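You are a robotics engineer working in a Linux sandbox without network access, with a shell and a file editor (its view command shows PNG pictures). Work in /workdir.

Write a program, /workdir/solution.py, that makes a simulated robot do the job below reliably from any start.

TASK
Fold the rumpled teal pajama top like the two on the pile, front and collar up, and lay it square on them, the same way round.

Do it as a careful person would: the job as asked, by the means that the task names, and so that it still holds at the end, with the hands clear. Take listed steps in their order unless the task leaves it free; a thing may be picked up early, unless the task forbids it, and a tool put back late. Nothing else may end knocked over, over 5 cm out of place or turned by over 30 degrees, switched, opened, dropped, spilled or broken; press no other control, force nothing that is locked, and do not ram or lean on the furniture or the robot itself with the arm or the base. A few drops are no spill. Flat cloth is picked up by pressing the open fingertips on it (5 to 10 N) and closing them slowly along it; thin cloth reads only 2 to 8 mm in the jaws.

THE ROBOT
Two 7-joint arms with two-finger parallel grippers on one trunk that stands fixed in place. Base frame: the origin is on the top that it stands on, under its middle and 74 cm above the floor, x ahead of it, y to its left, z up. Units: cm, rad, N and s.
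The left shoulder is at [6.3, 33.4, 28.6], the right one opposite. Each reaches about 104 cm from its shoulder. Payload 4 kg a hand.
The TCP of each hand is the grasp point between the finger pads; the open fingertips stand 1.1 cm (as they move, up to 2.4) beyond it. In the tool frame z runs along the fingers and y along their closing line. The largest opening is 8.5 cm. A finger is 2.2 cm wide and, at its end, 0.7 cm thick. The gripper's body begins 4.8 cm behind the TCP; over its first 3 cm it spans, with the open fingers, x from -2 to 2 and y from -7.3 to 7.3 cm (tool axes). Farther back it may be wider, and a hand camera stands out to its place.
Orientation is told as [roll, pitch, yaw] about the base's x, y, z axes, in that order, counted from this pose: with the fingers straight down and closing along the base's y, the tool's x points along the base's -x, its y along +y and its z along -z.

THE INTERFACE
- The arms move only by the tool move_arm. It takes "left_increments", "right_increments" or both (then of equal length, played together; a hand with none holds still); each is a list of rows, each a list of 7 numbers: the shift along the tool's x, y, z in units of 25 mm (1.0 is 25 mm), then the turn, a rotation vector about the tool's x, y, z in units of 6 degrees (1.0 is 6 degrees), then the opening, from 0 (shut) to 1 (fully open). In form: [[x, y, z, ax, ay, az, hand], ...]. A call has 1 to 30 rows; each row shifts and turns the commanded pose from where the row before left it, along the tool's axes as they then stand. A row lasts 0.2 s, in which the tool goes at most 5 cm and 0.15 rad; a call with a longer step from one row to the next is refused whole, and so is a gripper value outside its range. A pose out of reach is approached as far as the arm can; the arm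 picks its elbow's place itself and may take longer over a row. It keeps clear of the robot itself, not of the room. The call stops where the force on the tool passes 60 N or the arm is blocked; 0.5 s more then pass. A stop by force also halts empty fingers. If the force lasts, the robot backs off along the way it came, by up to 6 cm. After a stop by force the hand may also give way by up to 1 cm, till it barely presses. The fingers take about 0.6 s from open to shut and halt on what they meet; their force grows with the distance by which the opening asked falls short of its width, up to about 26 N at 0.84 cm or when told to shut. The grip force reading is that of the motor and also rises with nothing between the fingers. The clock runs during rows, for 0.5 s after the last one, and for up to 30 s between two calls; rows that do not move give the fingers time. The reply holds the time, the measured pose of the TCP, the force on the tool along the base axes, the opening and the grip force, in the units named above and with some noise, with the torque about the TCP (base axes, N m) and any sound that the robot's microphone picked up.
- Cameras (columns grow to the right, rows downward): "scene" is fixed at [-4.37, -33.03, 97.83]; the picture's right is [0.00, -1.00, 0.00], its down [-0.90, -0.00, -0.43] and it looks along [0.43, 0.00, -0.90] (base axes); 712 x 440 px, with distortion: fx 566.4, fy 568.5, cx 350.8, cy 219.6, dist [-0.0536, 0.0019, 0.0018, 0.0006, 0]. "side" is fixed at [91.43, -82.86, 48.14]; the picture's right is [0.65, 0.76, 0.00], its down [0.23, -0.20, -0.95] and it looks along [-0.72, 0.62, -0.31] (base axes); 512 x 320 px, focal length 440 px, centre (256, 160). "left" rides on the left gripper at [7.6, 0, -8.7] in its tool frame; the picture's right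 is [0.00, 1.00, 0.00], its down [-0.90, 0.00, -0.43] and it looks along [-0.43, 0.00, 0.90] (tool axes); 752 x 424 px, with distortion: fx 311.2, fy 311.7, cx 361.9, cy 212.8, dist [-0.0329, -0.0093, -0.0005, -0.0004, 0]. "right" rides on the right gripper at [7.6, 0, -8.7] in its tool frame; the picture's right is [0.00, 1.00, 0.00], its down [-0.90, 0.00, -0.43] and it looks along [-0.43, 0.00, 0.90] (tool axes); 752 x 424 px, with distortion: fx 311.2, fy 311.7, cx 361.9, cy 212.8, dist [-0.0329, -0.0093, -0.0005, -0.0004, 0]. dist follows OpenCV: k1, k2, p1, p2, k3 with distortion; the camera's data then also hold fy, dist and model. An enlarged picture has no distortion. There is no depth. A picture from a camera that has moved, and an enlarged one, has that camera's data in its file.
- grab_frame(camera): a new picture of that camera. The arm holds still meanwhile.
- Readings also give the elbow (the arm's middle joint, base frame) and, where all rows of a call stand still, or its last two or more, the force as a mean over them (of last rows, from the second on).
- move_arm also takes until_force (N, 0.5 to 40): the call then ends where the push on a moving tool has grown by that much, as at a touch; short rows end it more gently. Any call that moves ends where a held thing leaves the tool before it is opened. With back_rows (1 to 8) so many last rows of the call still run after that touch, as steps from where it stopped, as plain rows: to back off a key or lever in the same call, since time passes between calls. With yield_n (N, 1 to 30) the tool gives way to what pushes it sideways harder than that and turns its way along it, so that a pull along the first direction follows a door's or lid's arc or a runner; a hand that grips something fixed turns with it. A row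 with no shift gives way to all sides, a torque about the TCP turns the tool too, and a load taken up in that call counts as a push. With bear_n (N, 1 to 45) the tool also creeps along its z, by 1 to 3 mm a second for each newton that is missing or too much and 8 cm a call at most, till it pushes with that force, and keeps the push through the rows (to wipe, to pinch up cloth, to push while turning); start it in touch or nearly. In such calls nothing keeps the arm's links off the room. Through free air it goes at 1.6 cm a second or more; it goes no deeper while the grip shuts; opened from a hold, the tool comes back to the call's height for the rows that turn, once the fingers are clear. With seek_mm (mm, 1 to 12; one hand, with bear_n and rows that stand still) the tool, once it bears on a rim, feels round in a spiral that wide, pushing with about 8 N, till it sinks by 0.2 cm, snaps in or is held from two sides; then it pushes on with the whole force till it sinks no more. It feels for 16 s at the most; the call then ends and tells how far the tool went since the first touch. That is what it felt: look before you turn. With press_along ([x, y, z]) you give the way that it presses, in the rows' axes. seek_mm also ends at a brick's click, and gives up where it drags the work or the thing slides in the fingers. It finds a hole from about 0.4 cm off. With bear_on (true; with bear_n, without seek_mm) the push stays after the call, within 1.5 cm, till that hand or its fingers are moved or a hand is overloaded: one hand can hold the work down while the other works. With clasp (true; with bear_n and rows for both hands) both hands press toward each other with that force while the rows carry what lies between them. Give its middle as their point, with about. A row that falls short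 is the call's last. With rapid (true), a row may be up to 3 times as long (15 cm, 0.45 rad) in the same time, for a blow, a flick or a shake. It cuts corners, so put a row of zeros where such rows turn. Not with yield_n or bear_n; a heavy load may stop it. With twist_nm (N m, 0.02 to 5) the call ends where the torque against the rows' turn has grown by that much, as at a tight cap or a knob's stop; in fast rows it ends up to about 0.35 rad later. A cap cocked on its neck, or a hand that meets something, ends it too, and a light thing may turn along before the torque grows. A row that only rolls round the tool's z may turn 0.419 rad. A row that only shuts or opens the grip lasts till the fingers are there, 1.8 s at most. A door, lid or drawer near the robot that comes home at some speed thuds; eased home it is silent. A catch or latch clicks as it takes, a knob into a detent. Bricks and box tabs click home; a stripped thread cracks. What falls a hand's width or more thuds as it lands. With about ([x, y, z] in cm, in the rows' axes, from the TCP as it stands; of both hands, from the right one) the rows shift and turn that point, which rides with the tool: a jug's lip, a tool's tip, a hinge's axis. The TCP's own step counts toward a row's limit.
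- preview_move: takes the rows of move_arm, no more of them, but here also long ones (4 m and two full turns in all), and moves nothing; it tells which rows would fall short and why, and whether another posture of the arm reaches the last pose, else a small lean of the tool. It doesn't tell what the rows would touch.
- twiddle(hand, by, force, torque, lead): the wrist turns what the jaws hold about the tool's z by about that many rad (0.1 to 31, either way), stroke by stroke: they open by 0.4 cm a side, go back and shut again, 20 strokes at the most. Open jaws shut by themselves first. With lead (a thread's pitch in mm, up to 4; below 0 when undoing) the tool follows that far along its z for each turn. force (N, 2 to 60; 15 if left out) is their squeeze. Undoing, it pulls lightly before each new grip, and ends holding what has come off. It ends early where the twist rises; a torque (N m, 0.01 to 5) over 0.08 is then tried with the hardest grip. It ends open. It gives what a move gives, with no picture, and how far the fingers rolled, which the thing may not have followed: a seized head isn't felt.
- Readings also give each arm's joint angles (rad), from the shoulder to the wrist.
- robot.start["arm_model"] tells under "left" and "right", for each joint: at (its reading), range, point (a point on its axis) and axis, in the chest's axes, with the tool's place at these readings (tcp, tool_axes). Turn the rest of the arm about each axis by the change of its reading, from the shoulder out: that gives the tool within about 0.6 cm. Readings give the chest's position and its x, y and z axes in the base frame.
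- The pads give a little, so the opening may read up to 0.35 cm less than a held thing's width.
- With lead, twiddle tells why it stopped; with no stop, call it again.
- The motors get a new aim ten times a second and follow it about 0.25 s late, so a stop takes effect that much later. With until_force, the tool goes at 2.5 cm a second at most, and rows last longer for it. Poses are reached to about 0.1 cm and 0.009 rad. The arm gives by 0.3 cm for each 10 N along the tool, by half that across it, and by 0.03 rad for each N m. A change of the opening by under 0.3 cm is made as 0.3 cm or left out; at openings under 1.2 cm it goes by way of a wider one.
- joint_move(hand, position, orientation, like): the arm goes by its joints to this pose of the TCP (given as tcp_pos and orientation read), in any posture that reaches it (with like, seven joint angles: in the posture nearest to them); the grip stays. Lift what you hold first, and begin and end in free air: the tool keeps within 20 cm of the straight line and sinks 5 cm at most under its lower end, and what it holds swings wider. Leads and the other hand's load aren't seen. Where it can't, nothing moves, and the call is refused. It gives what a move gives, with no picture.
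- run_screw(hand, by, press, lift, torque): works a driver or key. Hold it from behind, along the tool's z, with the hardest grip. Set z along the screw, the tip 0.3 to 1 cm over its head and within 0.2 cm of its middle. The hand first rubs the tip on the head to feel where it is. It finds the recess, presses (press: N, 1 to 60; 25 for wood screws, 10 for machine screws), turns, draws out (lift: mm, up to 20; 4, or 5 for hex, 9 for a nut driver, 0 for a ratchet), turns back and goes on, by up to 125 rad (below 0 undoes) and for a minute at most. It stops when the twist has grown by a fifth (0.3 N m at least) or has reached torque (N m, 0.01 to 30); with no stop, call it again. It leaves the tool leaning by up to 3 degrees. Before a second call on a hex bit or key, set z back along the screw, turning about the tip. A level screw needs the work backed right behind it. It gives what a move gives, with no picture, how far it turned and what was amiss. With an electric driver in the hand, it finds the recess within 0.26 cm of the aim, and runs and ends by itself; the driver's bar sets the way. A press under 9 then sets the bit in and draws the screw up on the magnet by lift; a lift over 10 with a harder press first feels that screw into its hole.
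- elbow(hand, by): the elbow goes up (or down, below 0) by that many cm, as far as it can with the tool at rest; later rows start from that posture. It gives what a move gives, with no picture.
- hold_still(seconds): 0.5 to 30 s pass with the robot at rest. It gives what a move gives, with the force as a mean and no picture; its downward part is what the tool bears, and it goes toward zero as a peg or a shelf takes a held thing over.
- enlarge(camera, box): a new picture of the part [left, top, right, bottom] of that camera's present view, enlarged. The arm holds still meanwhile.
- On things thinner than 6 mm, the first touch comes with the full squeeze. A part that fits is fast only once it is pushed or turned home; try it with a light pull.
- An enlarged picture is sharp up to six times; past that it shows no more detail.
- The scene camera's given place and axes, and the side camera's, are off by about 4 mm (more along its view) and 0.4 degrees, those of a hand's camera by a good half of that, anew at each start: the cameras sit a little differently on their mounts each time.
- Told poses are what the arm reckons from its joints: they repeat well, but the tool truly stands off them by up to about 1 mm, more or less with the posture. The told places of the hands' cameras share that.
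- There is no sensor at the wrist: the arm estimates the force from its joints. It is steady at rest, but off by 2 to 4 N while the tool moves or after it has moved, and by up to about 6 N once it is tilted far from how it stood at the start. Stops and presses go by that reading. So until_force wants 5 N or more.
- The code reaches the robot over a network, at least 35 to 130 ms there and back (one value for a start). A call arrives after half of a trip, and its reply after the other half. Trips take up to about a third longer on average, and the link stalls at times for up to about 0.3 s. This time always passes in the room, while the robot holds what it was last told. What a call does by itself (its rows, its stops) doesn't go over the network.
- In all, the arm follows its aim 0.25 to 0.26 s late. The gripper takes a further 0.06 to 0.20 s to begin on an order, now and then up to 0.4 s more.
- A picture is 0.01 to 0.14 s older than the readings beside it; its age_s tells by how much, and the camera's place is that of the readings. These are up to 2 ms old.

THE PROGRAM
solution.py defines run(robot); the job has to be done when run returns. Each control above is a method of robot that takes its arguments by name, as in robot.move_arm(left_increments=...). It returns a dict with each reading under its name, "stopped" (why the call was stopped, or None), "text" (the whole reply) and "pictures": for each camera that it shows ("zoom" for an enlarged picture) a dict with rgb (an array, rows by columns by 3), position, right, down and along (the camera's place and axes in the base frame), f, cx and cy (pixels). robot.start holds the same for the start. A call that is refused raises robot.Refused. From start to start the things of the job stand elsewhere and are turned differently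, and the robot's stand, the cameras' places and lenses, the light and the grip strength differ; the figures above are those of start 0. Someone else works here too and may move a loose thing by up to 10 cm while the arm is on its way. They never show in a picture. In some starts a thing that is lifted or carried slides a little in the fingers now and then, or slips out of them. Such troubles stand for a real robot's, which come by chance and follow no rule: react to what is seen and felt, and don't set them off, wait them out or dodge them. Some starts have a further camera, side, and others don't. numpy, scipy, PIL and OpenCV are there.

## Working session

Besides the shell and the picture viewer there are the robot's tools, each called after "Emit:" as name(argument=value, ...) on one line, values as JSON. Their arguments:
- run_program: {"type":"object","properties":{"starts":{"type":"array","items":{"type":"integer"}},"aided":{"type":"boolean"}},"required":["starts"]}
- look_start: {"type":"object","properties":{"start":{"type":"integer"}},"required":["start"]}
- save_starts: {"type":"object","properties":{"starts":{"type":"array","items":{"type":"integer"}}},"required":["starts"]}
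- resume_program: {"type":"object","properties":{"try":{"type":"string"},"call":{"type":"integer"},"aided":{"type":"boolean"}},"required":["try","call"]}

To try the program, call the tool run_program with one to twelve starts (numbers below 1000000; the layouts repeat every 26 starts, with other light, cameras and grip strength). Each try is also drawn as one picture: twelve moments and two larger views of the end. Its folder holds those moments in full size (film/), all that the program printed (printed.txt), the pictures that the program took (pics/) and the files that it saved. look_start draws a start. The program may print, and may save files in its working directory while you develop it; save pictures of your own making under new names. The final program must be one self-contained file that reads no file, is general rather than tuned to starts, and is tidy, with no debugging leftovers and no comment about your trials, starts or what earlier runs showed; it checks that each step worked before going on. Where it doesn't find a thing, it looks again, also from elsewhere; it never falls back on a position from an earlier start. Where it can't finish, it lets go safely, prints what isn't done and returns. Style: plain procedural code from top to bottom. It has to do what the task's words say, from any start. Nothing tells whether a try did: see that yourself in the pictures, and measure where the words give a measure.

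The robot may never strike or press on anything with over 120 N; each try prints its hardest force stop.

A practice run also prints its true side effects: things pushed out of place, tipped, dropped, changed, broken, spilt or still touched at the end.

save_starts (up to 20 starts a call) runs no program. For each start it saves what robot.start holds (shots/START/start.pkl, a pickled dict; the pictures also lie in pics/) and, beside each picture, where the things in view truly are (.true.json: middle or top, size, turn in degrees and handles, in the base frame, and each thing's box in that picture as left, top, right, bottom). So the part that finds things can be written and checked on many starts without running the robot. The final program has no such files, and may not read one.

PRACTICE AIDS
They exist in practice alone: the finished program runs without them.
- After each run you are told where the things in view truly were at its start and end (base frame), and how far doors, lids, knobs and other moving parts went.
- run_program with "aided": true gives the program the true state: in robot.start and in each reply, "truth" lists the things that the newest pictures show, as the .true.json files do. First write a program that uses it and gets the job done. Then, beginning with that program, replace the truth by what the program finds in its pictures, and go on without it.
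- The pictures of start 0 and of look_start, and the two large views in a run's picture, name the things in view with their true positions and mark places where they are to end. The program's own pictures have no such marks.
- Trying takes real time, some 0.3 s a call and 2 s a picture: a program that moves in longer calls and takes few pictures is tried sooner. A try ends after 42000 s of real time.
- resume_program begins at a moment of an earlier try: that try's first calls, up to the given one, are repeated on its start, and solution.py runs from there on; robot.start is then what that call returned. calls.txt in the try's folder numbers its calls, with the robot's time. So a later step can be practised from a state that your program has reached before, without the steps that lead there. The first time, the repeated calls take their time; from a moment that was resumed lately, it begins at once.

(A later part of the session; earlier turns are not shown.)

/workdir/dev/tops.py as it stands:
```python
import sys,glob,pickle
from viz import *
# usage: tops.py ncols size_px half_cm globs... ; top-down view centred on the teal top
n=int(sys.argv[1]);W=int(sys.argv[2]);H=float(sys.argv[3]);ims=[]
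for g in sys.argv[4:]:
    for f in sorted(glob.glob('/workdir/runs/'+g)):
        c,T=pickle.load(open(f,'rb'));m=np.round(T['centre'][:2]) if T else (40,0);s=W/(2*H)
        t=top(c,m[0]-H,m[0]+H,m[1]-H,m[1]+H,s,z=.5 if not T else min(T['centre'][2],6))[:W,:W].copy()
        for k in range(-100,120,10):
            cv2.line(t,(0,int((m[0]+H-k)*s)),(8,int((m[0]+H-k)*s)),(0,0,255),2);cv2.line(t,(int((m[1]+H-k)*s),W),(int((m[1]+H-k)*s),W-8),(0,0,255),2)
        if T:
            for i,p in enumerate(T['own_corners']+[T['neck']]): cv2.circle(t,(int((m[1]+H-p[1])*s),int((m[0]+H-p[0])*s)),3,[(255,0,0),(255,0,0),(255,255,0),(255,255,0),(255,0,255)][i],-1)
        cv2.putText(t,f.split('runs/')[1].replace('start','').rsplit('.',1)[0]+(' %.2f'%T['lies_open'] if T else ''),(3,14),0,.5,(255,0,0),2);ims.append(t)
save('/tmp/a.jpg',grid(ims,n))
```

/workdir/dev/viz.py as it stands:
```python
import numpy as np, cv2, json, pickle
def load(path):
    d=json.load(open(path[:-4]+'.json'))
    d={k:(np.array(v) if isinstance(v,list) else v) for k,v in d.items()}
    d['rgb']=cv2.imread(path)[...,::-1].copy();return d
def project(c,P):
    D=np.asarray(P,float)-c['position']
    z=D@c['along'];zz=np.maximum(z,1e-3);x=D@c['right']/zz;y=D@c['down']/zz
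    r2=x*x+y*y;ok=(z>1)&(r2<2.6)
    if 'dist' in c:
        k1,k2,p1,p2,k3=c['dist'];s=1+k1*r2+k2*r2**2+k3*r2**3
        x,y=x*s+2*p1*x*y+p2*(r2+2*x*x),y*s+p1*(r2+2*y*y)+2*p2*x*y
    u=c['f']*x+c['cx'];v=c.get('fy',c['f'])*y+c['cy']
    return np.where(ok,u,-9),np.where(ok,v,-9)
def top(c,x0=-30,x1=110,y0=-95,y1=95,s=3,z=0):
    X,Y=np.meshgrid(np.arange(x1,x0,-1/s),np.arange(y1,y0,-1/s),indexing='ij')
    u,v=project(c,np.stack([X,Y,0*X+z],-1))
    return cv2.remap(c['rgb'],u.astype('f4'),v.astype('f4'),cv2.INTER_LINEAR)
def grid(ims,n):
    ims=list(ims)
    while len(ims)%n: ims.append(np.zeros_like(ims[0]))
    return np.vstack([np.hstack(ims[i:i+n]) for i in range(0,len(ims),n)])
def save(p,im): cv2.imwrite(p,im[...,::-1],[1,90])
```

```bash
cd /workdir/dev; for r in 007 008; do grep -E '^\[|!|variant|^[0-9]' ../runs/${r}_start11/log.txt | cut -c1-170; done; grep -A2 -E '^\[(pinch|lay|cross)' ../runs/008_start11/log.txt | cut -c1-150;  python3 tops.py 3 520 28 '00[78]_*/p0[456]*'
```

```text
variant 0 21:50:04
0.1881196375562001 -1 [16.18296196 15.41799346] -42.218561211559916
[pinch] t=57.7 (+7.6, 25 rows) real 61s 
[lay] t=64.3 (+6.6, 30 rows) real 224s 
[lay] t=66.1 (+1.8, 5 rows) real 67s 
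[fold1] t=69.6 (+3.5, 14 rows) real 77s 
[look] t=72.7 (+3.1, 12 rows) real 4s 
6.564510425213127 -1 [47.28390786 15.45671586] -84.70997988321531
[pinch] t=85.6 (+12.9, 27 rows) real 139s 
[fold2] t=90.4 (+4.8, 21 rows) real 84s 
[look] t=93.5 (+3.1, 12 rows) real 7s 
[pinch] t=104.0 (+10.5, 20 rows) real 120s 
[cross] t=108.4 (+4.4, 19 rows) real 61s 
[look] t=112.4 (+4.0, 10 rows) real 10s 
22:04:29
variant 1 22:05:26
0.1881196375562001 -1 [16.18296196 15.41799346] -42.218561211559916
[pinch] t=57.7 (+7.6, 25 rows) real 73s 
[lay] t=64.4 (+6.7, 30 rows) real 213s 
[lay] t=66.0 (+1.6, 5 rows) real 39s 
[fold1] t=69.5 (+3.5, 14 rows) real 57s 
[look] t=73.2 (+3.7, 12 rows) real 3s 
6.073043214905925 -1 [46.755241   16.79805654] -81.09191268112028
[pinch] t=85.3 (+12.1, 27 rows) real 99s 
[fold2] t=90.0 (+4.7, 21 rows) real 94s 
[look] t=92.9 (+2.9, 11 rows) real 2s 
[pinch] t=106.9 (+14.0, 27 rows) real 130s 
[cross] t=110.7 (+3.8, 22 rows) real 61s 
    ! left hand out of reach, approached as far as the arm can: row 3 (row 3: the arm would meet the other arm; short by 2.8 cm and 0.0 rad)
[look] t=114.0 (+3.3, 13 rows) real 14s 
22:18:40
[pinch] t=57.7 (+7.6, 25 rows) real 73s 
    l [ 27.3  24.9   2.7 137.6  -4.6   4.2] err [-0.01  0.13  0.13] 0.2 F [0.4, -0.4, -0.1] gap 0.31 28.7 q [-0.1  0.7 -0.7  2.4  1.1  0.5 -0.8]
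    r [ 55.8  10.8   2.7 137.8  -0.    0.1] err [0.22 0.04 0.22] 0.1 F [2.8, -0.4, 5.0] gap 0.36 28.4 q [ 0.7  1.1 -0.2  0.9  0.2  1.1 -1.5]
[lay] t=64.4 (+6.7, 30 rows) real 213s 
    l [46.2 11.5 14.  94.9  0.   0. ] err [-0.03 -0.01 -0.02] 0.1 F [1.2, 0.2, -1.4] gap 0.29 27.9 q [-0.1  0.8 -1.1  1.7  0.8  1.1  0.3]
    r [ 48.9 -18.9  22.4  95.    1.8   0.8] err [ 0.04 -0.01 -0.15] 0.2 F [0.9, 1.8, 0.3] gap 0.36 28.0 q [ 0.4  0.4  0.1  1.6 -0.1  1.1 -1.7]
[lay] t=66.0 (+1.6, 5 rows) real 39s 
    l [56.  12.4  6.  94.9 -0.1 -0. ] err [-0.01  0.09  0.03] 0.1 F [0.0, 2.0, -0.1] gap 0.29 27.8 q [-0.1  1.  -1.   1.5  0.9  1.1  0.4]
    r [ 64.7 -17.6  11.8  95.   10.1   2. ] err [ 0.11 -0.02 -0.14] 0.1 F [1.7, 0.0, 0.3] gap 0.36 28.1 q [ 0.3  0.8  0.1  1.4 -0.1  0.8 -1.7]
--
[pinch] t=85.3 (+12.1, 27 rows) real 99s 
    l [32.8 12.8  2.6 99.   0.1  0.2] err [-0.05 -0.02  0.06] 0.2 F [1.2, 0.3, -1.5] gap 0.0 25.5 q [ 0.   0.8 -0.9  2.2  1.1  0.7 -0.3]
    r [ 29.2 -18.6   2.7 299.1   0.4   0.1] err [0.12 0.03 0.18] 0.4 F [1.2, -1.5, 8.8] gap 0.79 5.1 q [0.6 0.5 0.  2.4 0.  0.2 1.5]
--
[pinch] t=106.9 (+14.0, 27 rows) real 130s 
    l [ 45.4 -22.8   2.8  98.7   0.1   0. ] err [-0.01  0.04 -0.04] 0.2 F [2.0, -0.5, -1.7] gap 0.24 29.1 q [-2.  -1.3 -2.4  0.7 -0.7  1.3  0.8]
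    r [ 60.2 -20.6   2.7 279.   -0.1  -0. ] err [ 0.03 -0.02 -0.06] 0.1 F [2.0, -0.5, 1.0] gap 0.0 26.7 q [ 0.3  0.9  0.1  1.4 -0.1  0.8  1.6]
[cross] t=110.7 (+3.8, 22 rows) real 61s 
    l [ 44.8 -19.3  11.6  98.8  -0.    0.2] err [  5.2  -33.45   0.73] 0.2 F [1.3, -0.2, -1.4] gap 0.24 29.2 q [-1.9 -1.5 -1.1  0.9 -1.8  2.   1. ]
    r [ 59.4 -15.2  13.6 279.   -0.1  -0.1] err [  4.96 -31.68   2.72] 0.1 F [1.5, -0.2, -1.9] gap 0.0 26.5 q [ 0.4  0.7  0.1  1.3 -0.1  1.1  1.4]
```

View /tmp/a.jpg

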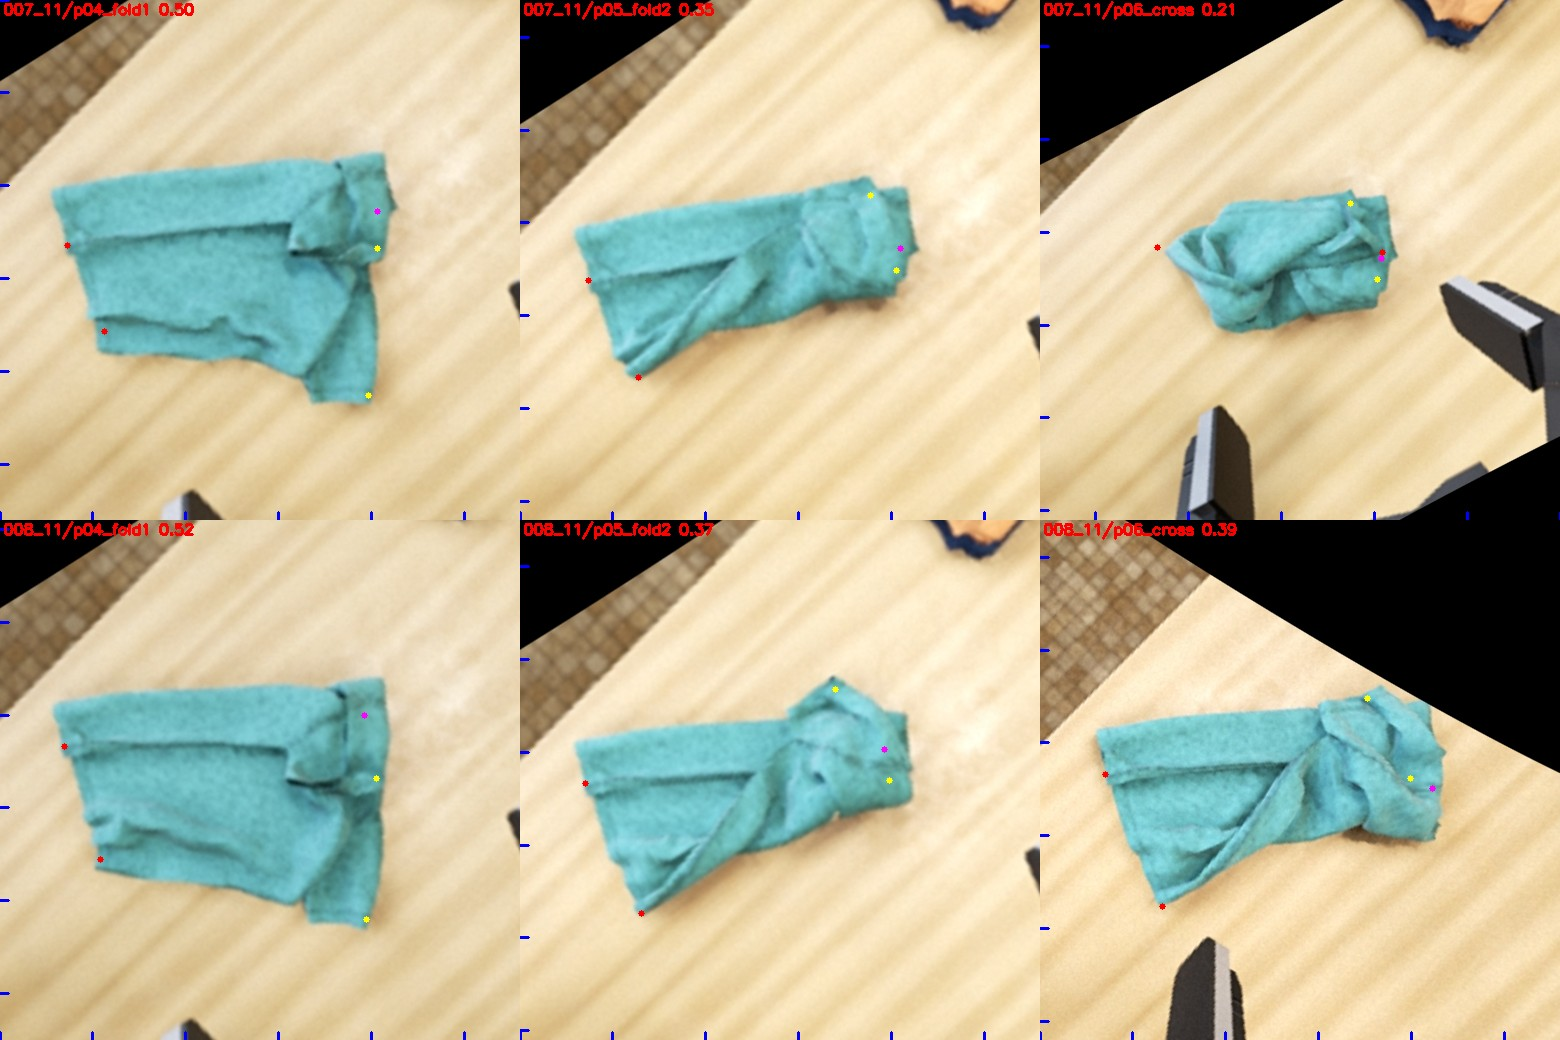

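```bash
cd /workdir/dev; cp lib.py lib_old.py; cat > lib.py <<'EOF'
import time, json, os, pickle
import numpy as np, cv2
from scipy.spatial.transform import Rotation as Rot
from viz import *
np.set_printoptions(suppress=True,linewidth=200)
R0=np.diag([-1.,1,-1]);TIP=2.33
A=lambda *a: np.array(a[0] if len(a)==1 else a,float)
SH={'left':A(6,33),'right':A(6,-33)};OTHER={'left':'right','right':'left'}
def unit(v): v=A(v);return v/np.linalg.norm(v)
def dirn(deg): return A(np.cos(np.radians(deg)),np.sin(np.radians(deg)))
def ang(v): return np.degrees(np.arctan2(v[1],v[0]))
def near(a,ref,per=180): return (a-ref+per/2)%per-per/2+ref
def perp(v): return A(-v[1],v[0])
norm=np.linalg.norm
# pose = x y z (closed fingertips) yaw leanx leany gap(cm)
def rot(s): return (Rot.from_rotvec([s[5],-s[4],0],degrees=True)*Rot.from_euler('z',s[3],degrees=True)).as_matrix()@R0
def tcp(s): return s[:3]-TIP*rot(s)[:,2]
def az(h,p): return ang(A(p[:2])-SH[h])
def meas(r,h,ref=None):
    p=A(r[h+'_tcp_pos']);R=Rot.from_euler('xyz',r[h+'_orientation']).as_matrix()@R0
    z=R[:,2];lean=z[:2]/max(norm(z[:2]),1e-9)*np.degrees(np.arccos(np.clip(-z[2],-1,1)))
    M=Rot.from_rotvec([lean[1],-lean[0],0],degrees=True).as_matrix().T@R@R0
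    if ref is None: ref=az(h,p)+180+np.degrees(r[h+'_joint angles'][6])*(1 if h=='right' else -1)
    return A(*(p+TIP*z),near(ang(M[:,0]),ref,360),*lean,min(8.5,r[h+'_finger_gap']) if r[h+'_grasp_force']<4 else 0)
def retract(gap): return 5.7-np.sqrt(5.7**2-(gap/2-.5)**2)-.03
def strain(h,p,lean):
    t=np.radians(norm(lean));z=A(*(A(lean)/max(norm(lean),1e-9)*np.sin(t)),-np.cos(t))
    w=A(p[:3])-33.3*z-A(*SH[h],28.6);d=norm(w);r=norm(w[:2]);dd=np.clip(d,25,73)
    e=np.arctan2(r,w[2])+np.arccos((dd*dd+31.4**2-42.1**2)/(2*dd*31.4))
    f=A(*(w[:2]/r*np.sin(e)),np.cos(e))
    return max(26.5-d,d-71,(np.degrees(np.arccos(f@z))-108)/3,12-r,0)
def autolean(h,p,along=None,base=(0,0)):
    d=unit(A(p[:2])-SH[h]) if along is None else dirn(along)
    return min((A(base)+d*t for t in np.arange(-60,81,2.)),key=lambda l:strain(h,p,l)*100+norm(l-base))
def viewpose(h,target,height=55,gap=8.5):
    d=unit(A(target[:2])-SH[h]);s=A(0,0,0,ang(d)+180,*(d*25.5),gap);R=rot(s)
    cam=A(*(A(target[:2])-d*.18*height),height)
    s[:3]=cam-R@A(7.6,0,-8.7-TIP);return s
class Bot:
    def __init__(s,robot):
        s.robot=robot;s.r=robot.start;s.t0=time.time();s.n=0
        s.truth=s.r.get('truth')
        if 'left_tcp_pos' not in s.r: s.r=robot.hold_still(seconds=.5)
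        s.cmd={h:meas(s.r,h) for h in SH};s.log=open('log.txt','a')
    def say(s,*a): print(*a,file=s.log,flush=True)
    def plan(s,h,way,step,turn):
        c=s.cmd[h].copy();out=[]
        for w in way:
            e=c.copy()
            if 's' in w: e[:len(w['s'])]=w['s']
            if 'p' in w: e[:len(w['p'])]=w['p']
            if 'z' in w: e[2]=w['z']
            if 'd' in w: e[:3]+=w['d']
            if 'yaw' in w: e[3]=w['yaw']
            if 'lean' in w: e[4:6]=w['lean']
            elif 'p' in w: e[4:6]=autolean(h,e,base=w.get('base',(0,0)))
            if 'g' in w: e[6]=w['g']
            a=np.radians(abs(e[3]-c[3])+norm(e[4:6]-c[4:6]))
            n=max(w.get('n',1),int(np.ceil(norm(tcp(e)-tcp(c))/w.get('step',step))),int(np.ceil(a/turn)))
            out.append((c,e,n,w.get('ramp',False)));c=e
        return out
    def move(s,left=None,right=None,step=4.5,turn=.145,tag='',**kw):
        ways={h:(w if isinstance(w,list) else [w]) for h,w in (('left',left),('right',right)) if w is not None}
        pl={h:s.plan(h,w,step,turn) for h,w in ways.items()}
        K=max(len(v) for v in pl.values())
        ns=[max(v[k][2] for v in pl.values() if k<len(v)) for k in range(K)]
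        poses={}
        for h,v in pl.items():
            L=[]
            for k,n in enumerate(ns):
                if k>=len(v): L+=[L[-1]]*n;continue
                c,e,_,ramp=v[k]
                for i in range(1,n+1):
                    x=c+(e-c)*i/n
                    if not ramp: x[6]=e[6]
                    L.append(x)
            poses[h]=L
        for a in range(0,sum(ns),30):
            args={}
            for h,L in poses.items():
                c=s.cmd[h];rows=[]
                for e in L[a:a+30]:
                    R=rot(c)
                    rows.append([float(x) for x in (*(R.T@(tcp(e)-tcp(c))/2.5),*(Rot.from_matrix(R.T@rot(e)).as_rotvec()/np.radians(6)),np.clip(e[6]/8.5,0,1))]);c=e
                args[h+'_increments']=rows;s.cmd[h]=c.copy()
            t=time.time();t0=s.r['time']
            s.r=s.robot.move_arm(**args,**kw);s.report(tag,t,t0,poses,len(rows),'bear_n' in kw)
            if s.r['stopped']: break
        return s.r
    def jmove(s,h,e,like=None,tag='jm'):
        t=time.time();t0=s.r['time']
        if like is None:
            sg=1 if h=='right' else -1;a=az(h,e)
            like=[sg*np.radians(a),.3,0,1.5,0,1.,sg*np.radians(e[3]-a-180)]
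        try: s.r=s.robot.joint_move(hand=h,position=[float(x) for x in tcp(e)],orientation=[float(x) for x in Rot.from_matrix(rot(e)@R0).as_euler('xyz')],like=[float(x) for x in like])
        except s.robot.Refused as x:
            s.say('refused',x);return s.move(**{h:dict(s=e[:6])})
        s.cmd[h][:6]=e[:6];s.report(tag,t,t0,[h])
    def report(s,tag,t,t0,hands,n=0,sync=False):
        r=s.r;s.truth=r.get('truth') or s.truth
        s.say(f"[{tag}] t={r['time']:.1f} (+{r['time']-t0:.1f}, {n} rows) real {time.time()-t:.0f}s",r['stopped'] or '')
        for h in hands:
            m=meas(r,h,s.cmd[h][3]);e=m-s.cmd[h]
            s.say('   ',h[0],m[:6].round(1),'err',e[:3].round(2),round(np.abs(e[3:6]).max(),1),'F',r[h+'_force'],'gap',r[h+'_finger_gap'],r[h+'_grasp_force'],'q',np.round(r[h+'_joint angles'],1))
            if sync or r['stopped'] or 'out of reach' in r['text']: s.cmd[h][:6]=m[:6]
        for l in r['text'].split('\n'):
            if not l.startswith(('left_','right_','time','chest')) and 'joints allow' not in l: s.say('    !',l[:250])
    def pic(s,cam,name=None):
        x=s.robot.grab_frame(camera=cam);c=x['pictures'][cam];s.truth=x.get('truth') or s.truth
        T=s.shirt()
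        if T and name: s.say('    pic',name,'own',T['own_corners'],'neck',T['neck'],'open',T['lies_open'],'top',T['top_z'])
        if name:
            s.n+=1;pickle.dump((c,T),open(f'p{s.n:02d}_{name}.pkl','wb'))
        return c
    def shirt(s):
        for t in s.truth or []:
            if t['name'].startswith('teal'): return t
def heap_frame(T):
    a=A([[31.8,-31.1],[29.9,-25.2],[37.1,-23.6],[18.3,-28.0],[27.8,-20.6]]);b=A(T['own_corners']+[T['neck']])[:,:2]
    za=(a-a.mean(0))@[1,1j];zb=(b-b.mean(0))@[1,1j];th=np.angle(np.sum(zb*za.conj()))
    def f(p): z=((A(p[:2])-a.mean(0))@[1,1j])*np.exp(1j*th);return A(z.real+b.mean(0)[0],z.imag+b.mean(0)[1])
    return f,np.degrees(th)
def startno(): return int(os.getcwd().split('start')[-1].split('_')[0])
def yawfor(h,p,ridge,turn=0):
    """yaw with this ridge such that the wrist is mid-range over a later turn"""
    return near(ridge,az(h,p)+180-turn/2)
def home(b):
    for h,a in (('right',-10),('left',10)): b.jmove(h,viewpose(h,SH[h]+dirn(a)*55))
def pinch(b,G,gap=3.,z0=0,press=-.15,above=8,tag='pinch'):
    W={};V={}
    for h,(p,y) in G.items():
        l=autolean(h,[*p,0],along=y);t=np.radians(norm(l));low=z0+1.1*np.sin(t)-retract(gap)
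        W[h]=[dict(s=[*p,z0+above,y,*l,gap])]
        V[h]=[dict(z=low+1.2,n=2),dict(z=low-press,n=2),dict(g=0,n=3,ramp=True,d=[0,0,.04]),dict(d=[0,0,.02],n=1)]
    b.move(**W,tag='over');b.move(**V,tag=tag)
def look(b,c,name,h=None,height=58):
    h=h or ('left' if c[1]>0 else 'right');o=OTHER[h]
    b.move(**{k:dict(p=[*b.cmd[k][:2],max(22,b.cmd[k][2])],g=8.5) for k in SH},tag='up')
    park=viewpose(o,SH[o]+dirn(40 if o=='left' else -40)*45,42)
    b.jmove(o,park);b.jmove(h,viewpose(h,c,height))
    return b.pic(h,name)
class Fr:
    def __init__(s,o,hd): s.o=A(o);s.hd=hd;s.ey=dirn(hd);s.ex=dirn(hd-90)
    def __call__(s,a,b): return s.o+a*s.ex+b*s.ey
def frame_from(T,idx):
    best=None
    for sg in (1,-1):
        K=A([[-15.3*sg,0],[15.3*sg,0],[24.7*sg,33],[-24.7*sg,33],[0,41.6]])[idx];P=A(T['own_corners']+[T['neck']])[idx,:2]
        za=(K-K.mean(0))@[1,1j];zb=(P-P.mean(0))@[1,1j];th=np.angle(np.sum(zb*za.conj()));e=np.abs(za*np.exp(1j*th)-zb).max()
        o=P.mean(0)@[1,1j]-(K.mean(0)@[1,1j])*np.exp(1j*th)
        if best is None or e<best[0]: best=(e,Fr((o.real,o.imag),np.degrees(th)+90),sg)
    return best
def letgo(n=2,g=3,up=6): return [dict(g=g,n=n,ramp=True,d=[0,0,.3]),dict(d=[0,0,.2]),dict(d=[0,0,up])]
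def arc(p,q,z0,z1,H,n=6):
    return [dict(p=[*(A(p)+(A(q)-A(p))*(1-np.cos(t))/2),z0+(z1-z0)*t/np.pi+H*np.sin(t)]) for t in np.linspace(0,np.pi,n+1)[1:]]
def variant(name):
    for i in range(100):
        try: os.close(os.open(f'/tmp/variant_{name}_{i}',os.O_CREAT|os.O_EXCL));return i
        except FileExistsError: pass
def layway(end,d,L,extra,zend=1.0,**first):
    """hang L long, touch down and drag along d so that the hand ends at `end`"""
    end=A(end);s=end-d*(L+extra)
    return [dict(p=[*s,L+2],**first),dict(n=2,d=[0,0,.1]),dict(p=[*(s+d*(8+extra*.6)),L-7]),dict(p=[*(end-d*(extra*.4+1)),zend+2]),dict(p=[*end,zend])]
EOF
cd ..; cat > solution.py <<'EOF'
import sys; sys.path.insert(0,'/workdir/dev')
from lib import *
def two_lay(b,pa,pb,ra,rb,width,L,d,endmid,extra,ridge_along=True):
    """pinch pa (left) and pb (right), lay along d"""
    turn=near(ang(perp(d))-ang(pa-pb),0,180);u=dirn(ang(pa-pb)+turn)
    if u[1]<0: u=-u;turn=near(turn+180,0,360)
    yl,yr=yawfor('left',pa,ra,turn),yawfor('right',pb,rb,turn)
    pinch(b,{'left':(pa,yl),'right':(pb,yr)})
    yl2=near(ang(u)+(0 if ridge_along else 90),yl+turn);yr2=near(ang(u)+(0 if ridge_along else 90),yr+turn)
    b.move(left=[dict(d=[0,0,12])]+layway(endmid+u*width/2,d,L,extra,yaw=yl2)[:2],right=[dict(d=[0,0,12])]+layway(endmid-u*width/2,d,L,extra,yaw=yr2)[:2],tag='hang')
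    b.pic('side','hang2');b.pic('scene','hang2')
    b.move(left=layway(endmid+u*width/2,d,L,extra)[2:]+letgo(),right=layway(endmid-u*width/2,d,L,extra)[2:]+letgo(),tag='lay')
def run(robot):
    b=Bot(robot);T=b.shirt();f,th=heap_frame(T);s=startno()
    v=[1,3,7,8,11,13,18,21,22,27,29,33].index(s)
    home(b)
    if v<6:
        p=f((29.4,-15.8));out=th+100;tw=[0,60,120,180,240,300][v]
        yaw=yawfor('right',p,out);pinch(b,{'right':(p,yaw)})
        d=dirn(-25);y2=near(yaw-out+ang(d)+tw,190,360)
        b.move(right=[dict(d=[0,0,15])]+layway((68,-25),d,43,8,yaw=y2)+letgo(),left=dict(s=viewpose('left',(30,70))),tag='trail')
        look(b,(45,-12),'trail');T=b.shirt();K=A(T['own_corners'])[:,:2];c=A(T['centre'][:2])
        i,j=(0,1) if K[0][1]>K[1][1] else (1,0)
        pa,pb=K[i]+unit(c-K[i])*1.5,K[j]+unit(c-K[j])*1.5
        if norm(pa-pb)<15: return
        d=dirn(160);two_lay(b,pa,pb,ang(c-K[i]),ang(c-K[j]),28,42,d,A(28,-5),8,v%2==0)
    else:
        p=f((19.2,-29.3));out=th+205;tw=[0,60,120,180,240,300][v-6]
        yaw=yawfor('right',p,out);pinch(b,{'right':(p,yaw)})
        d=dirn(-70);y2=near(yaw-out+ang(d)+tw,190,360)
        b.move(right=[dict(d=[0,0,15])]+layway((50,-42),d,51,8,yaw=y2,zend=3),left=dict(s=viewpose('left',(30,70))),tag='trail')
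        b.jmove('left',viewpose('left',(38,-8)));b.pic('left','trail');T=b.shirt();K=A(T['own_corners'])[:,:2];c=A(T['centre'][:2])
        k=1 if v%2 else 2;p=K[k]+unit(c-K[k])*1.5
        pinch(b,{'left':(p,yawfor('left',p,ang(c-K[k])))})
        d=dirn(160);u=dirn(70);w=46;L=30 if k==1 else 34;e=A(31,-4)
        yl=near(70,b.cmd['left'][3]);yr=near(70,b.cmd['right'][3])
        b.move(left=[dict(d=[0,0,12])]+layway(e+u*w/2,d,L,8,yaw=yl)+letgo(),right=[dict(d=[0,0,12])]+layway(e-u*w/2,d,L,8,yaw=yr)+letgo(),tag='diag')
        look(b,(45,-10),'diag');T=b.shirt();e,F,sg=frame_from(T,[2,3,4]);b.say('frame',e)
        if e>3: return
        pa,pb=F(14,36.8),F(-14,36.8)
        if pa[1]<pb[1]: pa,pb=pb,pa
        two_lay(b,pa,pb,F.hd+90,F.hd+90,27.5,38,dirn(160),A(30,-6),8)
    look(b,(45,-12),'flat')
EOF
```

```text
(no output)
```

Emit:
run_program(starts=[1,3,7,8,11,13,18,21,22,27,29,33], aided=true)

```text
start 1: the program ran to its end; ended at 51 s after 10 calls; force stops 0; side effects: none; picture: runs/009_start1/film.png
truly, at the start (base frame, cm): teal pajama top middle [66.9, -50.0, 2.2], its own corners (two of the hem, then the upper outer ends) [[71.4, -53.3, 0.3], [66.2, -50.0, 0.2], [70.7, -44.1, 0.1], [59.1, -59.6, 0.2]], the middle of its top edge [61.6, -47.8, 0.2], 22% lying open
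truly, at the end (base frame, cm): teal pajama top middle [48.3, -15.7, 1.4], its own corners (two of the hem, then the upper outer ends) [[35.8, -9.5, 0.2], [23.9, -12.1, 0.2], [47.3, -9.5, 0.1], [58.9, -15.0, 0.5]], the middle of its top edge [64.1, -21.4, 0.2], 43% lying open

start 3: the program ran to its end; ended at 48 s after 10 calls; force stops 0; side effects: none; picture: runs/009_start3/film.png
truly, at the start (base frame, cm): teal pajama top middle [53.3, -49.8, 2.2], its own corners (two of the hem, then the upper outer ends) [[58.3, -52.1, 0.3], [52.6, -49.9, 0.2], [55.8, -43.3, 0.1], [47.5, -60.7, 0.2]], the middle of its top edge [47.6, -48.7, 0.2], 22% lying open
truly, at the end (base frame, cm): teal pajama top middle [48.8, -20.0, 1.6], its own corners (two of the hem, then the upper outer ends) [[34.4, -10.8, 0.2], [28.1, -18.7, 0.2], [44.9, -12.7, 1.7], [54.1, -15.5, 0.6]], the middle of its top edge [65.8, -23.6, 0.2], 34% lying open

start 7: the program ran to its end; ended at 44 s after 10 calls; force stops 0; side effects: none; picture: runs/009_start7/film.png
truly, at the start (base frame, cm): teal pajama top middle [54.0, -53.5, 2.2], its own corners (two of the hem, then the upper outer ends) [[58.4, -56.9, 0.3], [53.3, -53.4, 0.2], [58.0, -47.8, 0.1], [45.9, -62.7, 0.2]], the middle of its top edge [48.8, -51.1, 0.2], 22% lying open
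truly, at the end (base frame, cm): teal pajama top middle [49.6, -20.0, 1.4], its own corners (two of the hem, then the upper outer ends) [[34.5, -11.6, 0.8], [31.9, -8.5, 0.2], [42.6, -15.3, 4.3], [51.2, -30.3, 1.2]], the middle of its top edge [64.4, -27.0, 3.1], 38% lying open

start 8: the program ran to its end; ended at 41 s after 10 calls; force stops 0; side effects: none; picture: runs/009_start8/film.png
truly, at the start (base frame, cm): teal pajama top middle [52.4, -47.3, 2.2], its own corners (two of the hem, then the upper outer ends) [[58.0, -47.5, 0.3], [51.8, -47.6, 0.2], [52.3, -40.3, 0.1], [51.2, -59.5, 0.2]], the middle of its top edge [46.8, -48.4, 0.2], 22% lying open
truly, at the end (base frame, cm): teal pajama top middle [54.4, -15.7, 1.0], its own corners (two of the hem, then the upper outer ends) [[38.7, -6.1, 1.0], [39.4, 3.2, 1.6], [43.8, -20.3, 0.5], [56.7, -30.8, 0.4]], the middle of its top edge [68.5, -27.2, 0.7], 46% lying open

start 11: the program ran to its end; ended at 40 s after 10 calls; force stops 0; side effects: none; picture: runs/009_start11/film.png
truly, at the start (base frame, cm): teal pajama top middle [59.5, -43.7, 2.2], its own corners (two of the hem, then the upper outer ends) [[65.0, -43.4, 0.3], [58.9, -44.0, 0.2], [58.7, -36.7, 0.1], [59.3, -56.0, 0.2]], the middle of its top edge [53.9, -45.2, 0.2], 22% lying open
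truly, at the end (base frame, cm): teal pajama top middle [52.6, -15.3, 1.5], its own corners (two of the hem, then the upper outer ends) [[38.2, -8.5, 0.2], [30.3, -3.6, 0.2], [52.7, -12.9, 0.1], [62.4, -22.4, 0.1]], the middle of its top edge [68.3, -24.3, 1.2], 38% lying open

start 13: the program ran to its end; ended at 44 s after 10 calls; force stops 0; side effects: none; picture: runs/009_start13/film.png
truly, at the start (base frame, cm): teal pajama top middle [60.0, -46.3, 2.2], its own corners (two of the hem, then the upper outer ends) [[64.6, -49.4, 0.3], [59.3, -46.3, 0.2], [63.5, -40.3, 0.1], [52.5, -56.1, 0.2]], the middle of its top edge [54.6, -44.3, 0.2], 22% lying open
truly, at the end (base frame, cm): teal pajama top middle [50.5, -14.1, 1.3], its own corners (two of the hem, then the upper outer ends) [[35.1, -7.7, 0.2], [27.3, -5.9, 0.2], [49.9, -11.6, 0.1], [59.6, -16.4, 0.1]], the middle of its top edge [65.0, -22.6, 0.2], 40% lying open

start 18: the program ran to its end; ended at 98 s after 26 calls; force stops 0; side effects: none; picture: runs/009_start18/film.png
truly, at the start (base frame, cm): teal pajama top middle [59.6, -45.7, 2.2], its own corners (two of the hem, then the upper outer ends) [[63.8, -49.3, 0.3], [58.9, -45.5, 0.2], [63.9, -40.1, 0.1], [50.9, -54.4, 0.2]], the middle of its top edge [54.5, -42.9, 0.2], 22% lying open
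truly, at the end (base frame, cm): teal pajama top middle [40.9, -22.4, 1.4], its own corners (two of the hem, then the upper outer ends) [[43.6, -41.0, 0.2], [61.5, -17.1, 1.2], [39.3, -22.0, 0.1], [21.0, -22.7, 0.2]], the middle of its top edge [42.0, -19.6, 1.9], 44% lying open

start 21: the program ran to its end; ended at 71 s after 16 calls; force stops 0; side effects: none; picture: runs/009_start21/film.png
truly, at the start (base frame, cm): teal pajama top middle [61.5, -46.3, 2.2], its own corners (two of the hem, then the upper outer ends) [[67.0, -46.4, 0.3], [60.8, -46.6, 0.2], [61.3, -39.3, 0.1], [60.3, -58.6, 0.2]], the middle of its top edge [55.8, -47.4, 0.2], 22% lying open
truly, at the end (base frame, cm): teal pajama top middle [40.7, -6.4, 0.7], its own corners (two of the hem, then the upper outer ends) [[50.3, -6.3, 1.6], [41.1, 18.7, 2.1], [62.9, -2.7, 0.1], [24.5, -25.4, 1.8]], the middle of its top edge [46.5, -22.5, 0.2], 66% lying open

start 22: the program ran to its end; ended at 68 s after 15 calls; force stops 0; side effects: none; picture: runs/009_start22/film.png
truly, at the start (base frame, cm): teal pajama top middle [60.6, -48.5, 2.2], its own corners (two of the hem, then the upper outer ends) [[65.9, -50.2, 0.3], [59.9, -48.7, 0.2], [62.3, -41.8, 0.1], [56.1, -60.0, 0.2]], the middle of its top edge [54.8, -48.1, 0.2], 22% lying open
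truly, at the end (base frame, cm): teal pajama top middle [62.5, -34.6, 2.5], its own corners (two of the hem, then the upper outer ends) [[72.4, -29.7, 4.5], [65.4, -17.0, 2.6], [59.4, -20.9, 0.1], [60.8, -53.0, 1.6]], the middle of its top edge [62.2, -41.8, 1.4], 32% lying open

start 27: the program ran to its end; ended at 93 s after 26 calls; force stops 0; side effects: none; picture: runs/009_start27/film.png
truly, at the start (base frame, cm): teal pajama top middle [66.9, -50.0, 2.2], its own corners (two of the hem, then the upper outer ends) [[71.5, -53.2, 0.3], [66.2, -50.0, 0.2], [70.7, -44.1, 0.1], [59.1, -59.6, 0.2]], the middle of its top edge [61.6, -47.8, 0.2], 22% lying open
truly, at the end (base frame, cm): teal pajama top middle [43.0, -11.1, 0.7], its own corners (two of the hem, then the upper outer ends) [[57.9, -32.4, 0.2], [68.3, -3.3, 0.8], [39.4, 7.0, 0.1], [29.7, -27.2, 0.2]], the middle of its top edge [34.3, -7.8, 1.9], 82% lying open

start 29: the program crashed; ended at 59 s after 13 calls; force stops 0; side effects: pajama top is still touched; picture: runs/009_start29/film.png
truly, at the start (base frame, cm): teal pajama top middle [53.3, -49.8, 2.2], its own corners (two of the hem, then the upper outer ends) [[58.3, -52.1, 0.3], [52.6, -49.9, 0.2], [55.8, -43.3, 0.1], [47.5, -60.7, 0.2]], the middle of its top edge [47.6, -48.7, 0.2], 22% lying open
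truly, at the end (base frame, cm): teal pajama top middle [58.8, -18.1, 14.7], its own corners (two of the hem, then the upper outer ends) [[47.2, -29.1, 1.3], [53.5, 0.1, 0.2], [62.6, 3.3, 27.7], [55.9, -40.6, 26.0]], the middle of its top edge [54.0, -17.7, 16.4], 35% lying open; folded pajama top middle [80.7, -34.4, 3.1], turned 46.0 degrees; folded pajama top middle [80.0, -34.0, 1.0], turned 44.0 degrees
Traceback (most recent call last):
  File "solution.py", line 37, in run
    b.move(left=[dict(d=[0,0,12])]+layway(e+u*w/2,d,L,8,yaw=yl)+letgo(),right=[dict(d=[0,0,12])]+layway(e-u*w/2,d,L,8,yaw=yr)+letgo(),tag='diag')
    ~~~~~~^^^^^^^^^^^^^^^^^^^^^^^^^^^^^^^^^^^^^^^^^^^^^^^^^^^^^^^^^^^^^^^^^^^^^^^^^^^^^^^^^^^^^^^^^^^^^^^^^^^^^^^^^^^^^^^^^^^^^^^^^^^^^^^^^^^^^^^
  File "/workdir/dev/lib.py", line 87, in move
    s.r=s.robot.move_arm(**args,**kw);s.report(tag,t,t0,poses,len(rows),'bear_n' in kw)
        ~~~~~~~~~~~~~~~~^^^^^^^^^^^^^
Refused: row 1 steps farther than a row can; nothing moved

start 33: the program ran to its end; ended at 98 s after 26 calls; force stops 0; side effects: none; picture: runs/009_start33/film.png
truly, at the start (base frame, cm): teal pajama top middle [54.0, -53.5, 2.2], its own corners (two of the hem, then the upper outer ends) [[58.4, -56.9, 0.3], [53.3, -53.4, 0.2], [58.0, -47.8, 0.1], [45.9, -62.7, 0.2]], the middle of its top edge [48.8, -51.1, 0.2], 22% lying open
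truly, at the end (base frame, cm): teal pajama top middle [38.6, -9.9, 0.8], its own corners (two of the hem, then the upper outer ends) [[51.2, -31.4, 0.2], [62.7, -2.6, 1.1], [42.1, 13.2, 0.1], [24.8, -29.2, 1.6]], the middle of its top edge [35.8, -9.6, 0.2], 71% lying open
```

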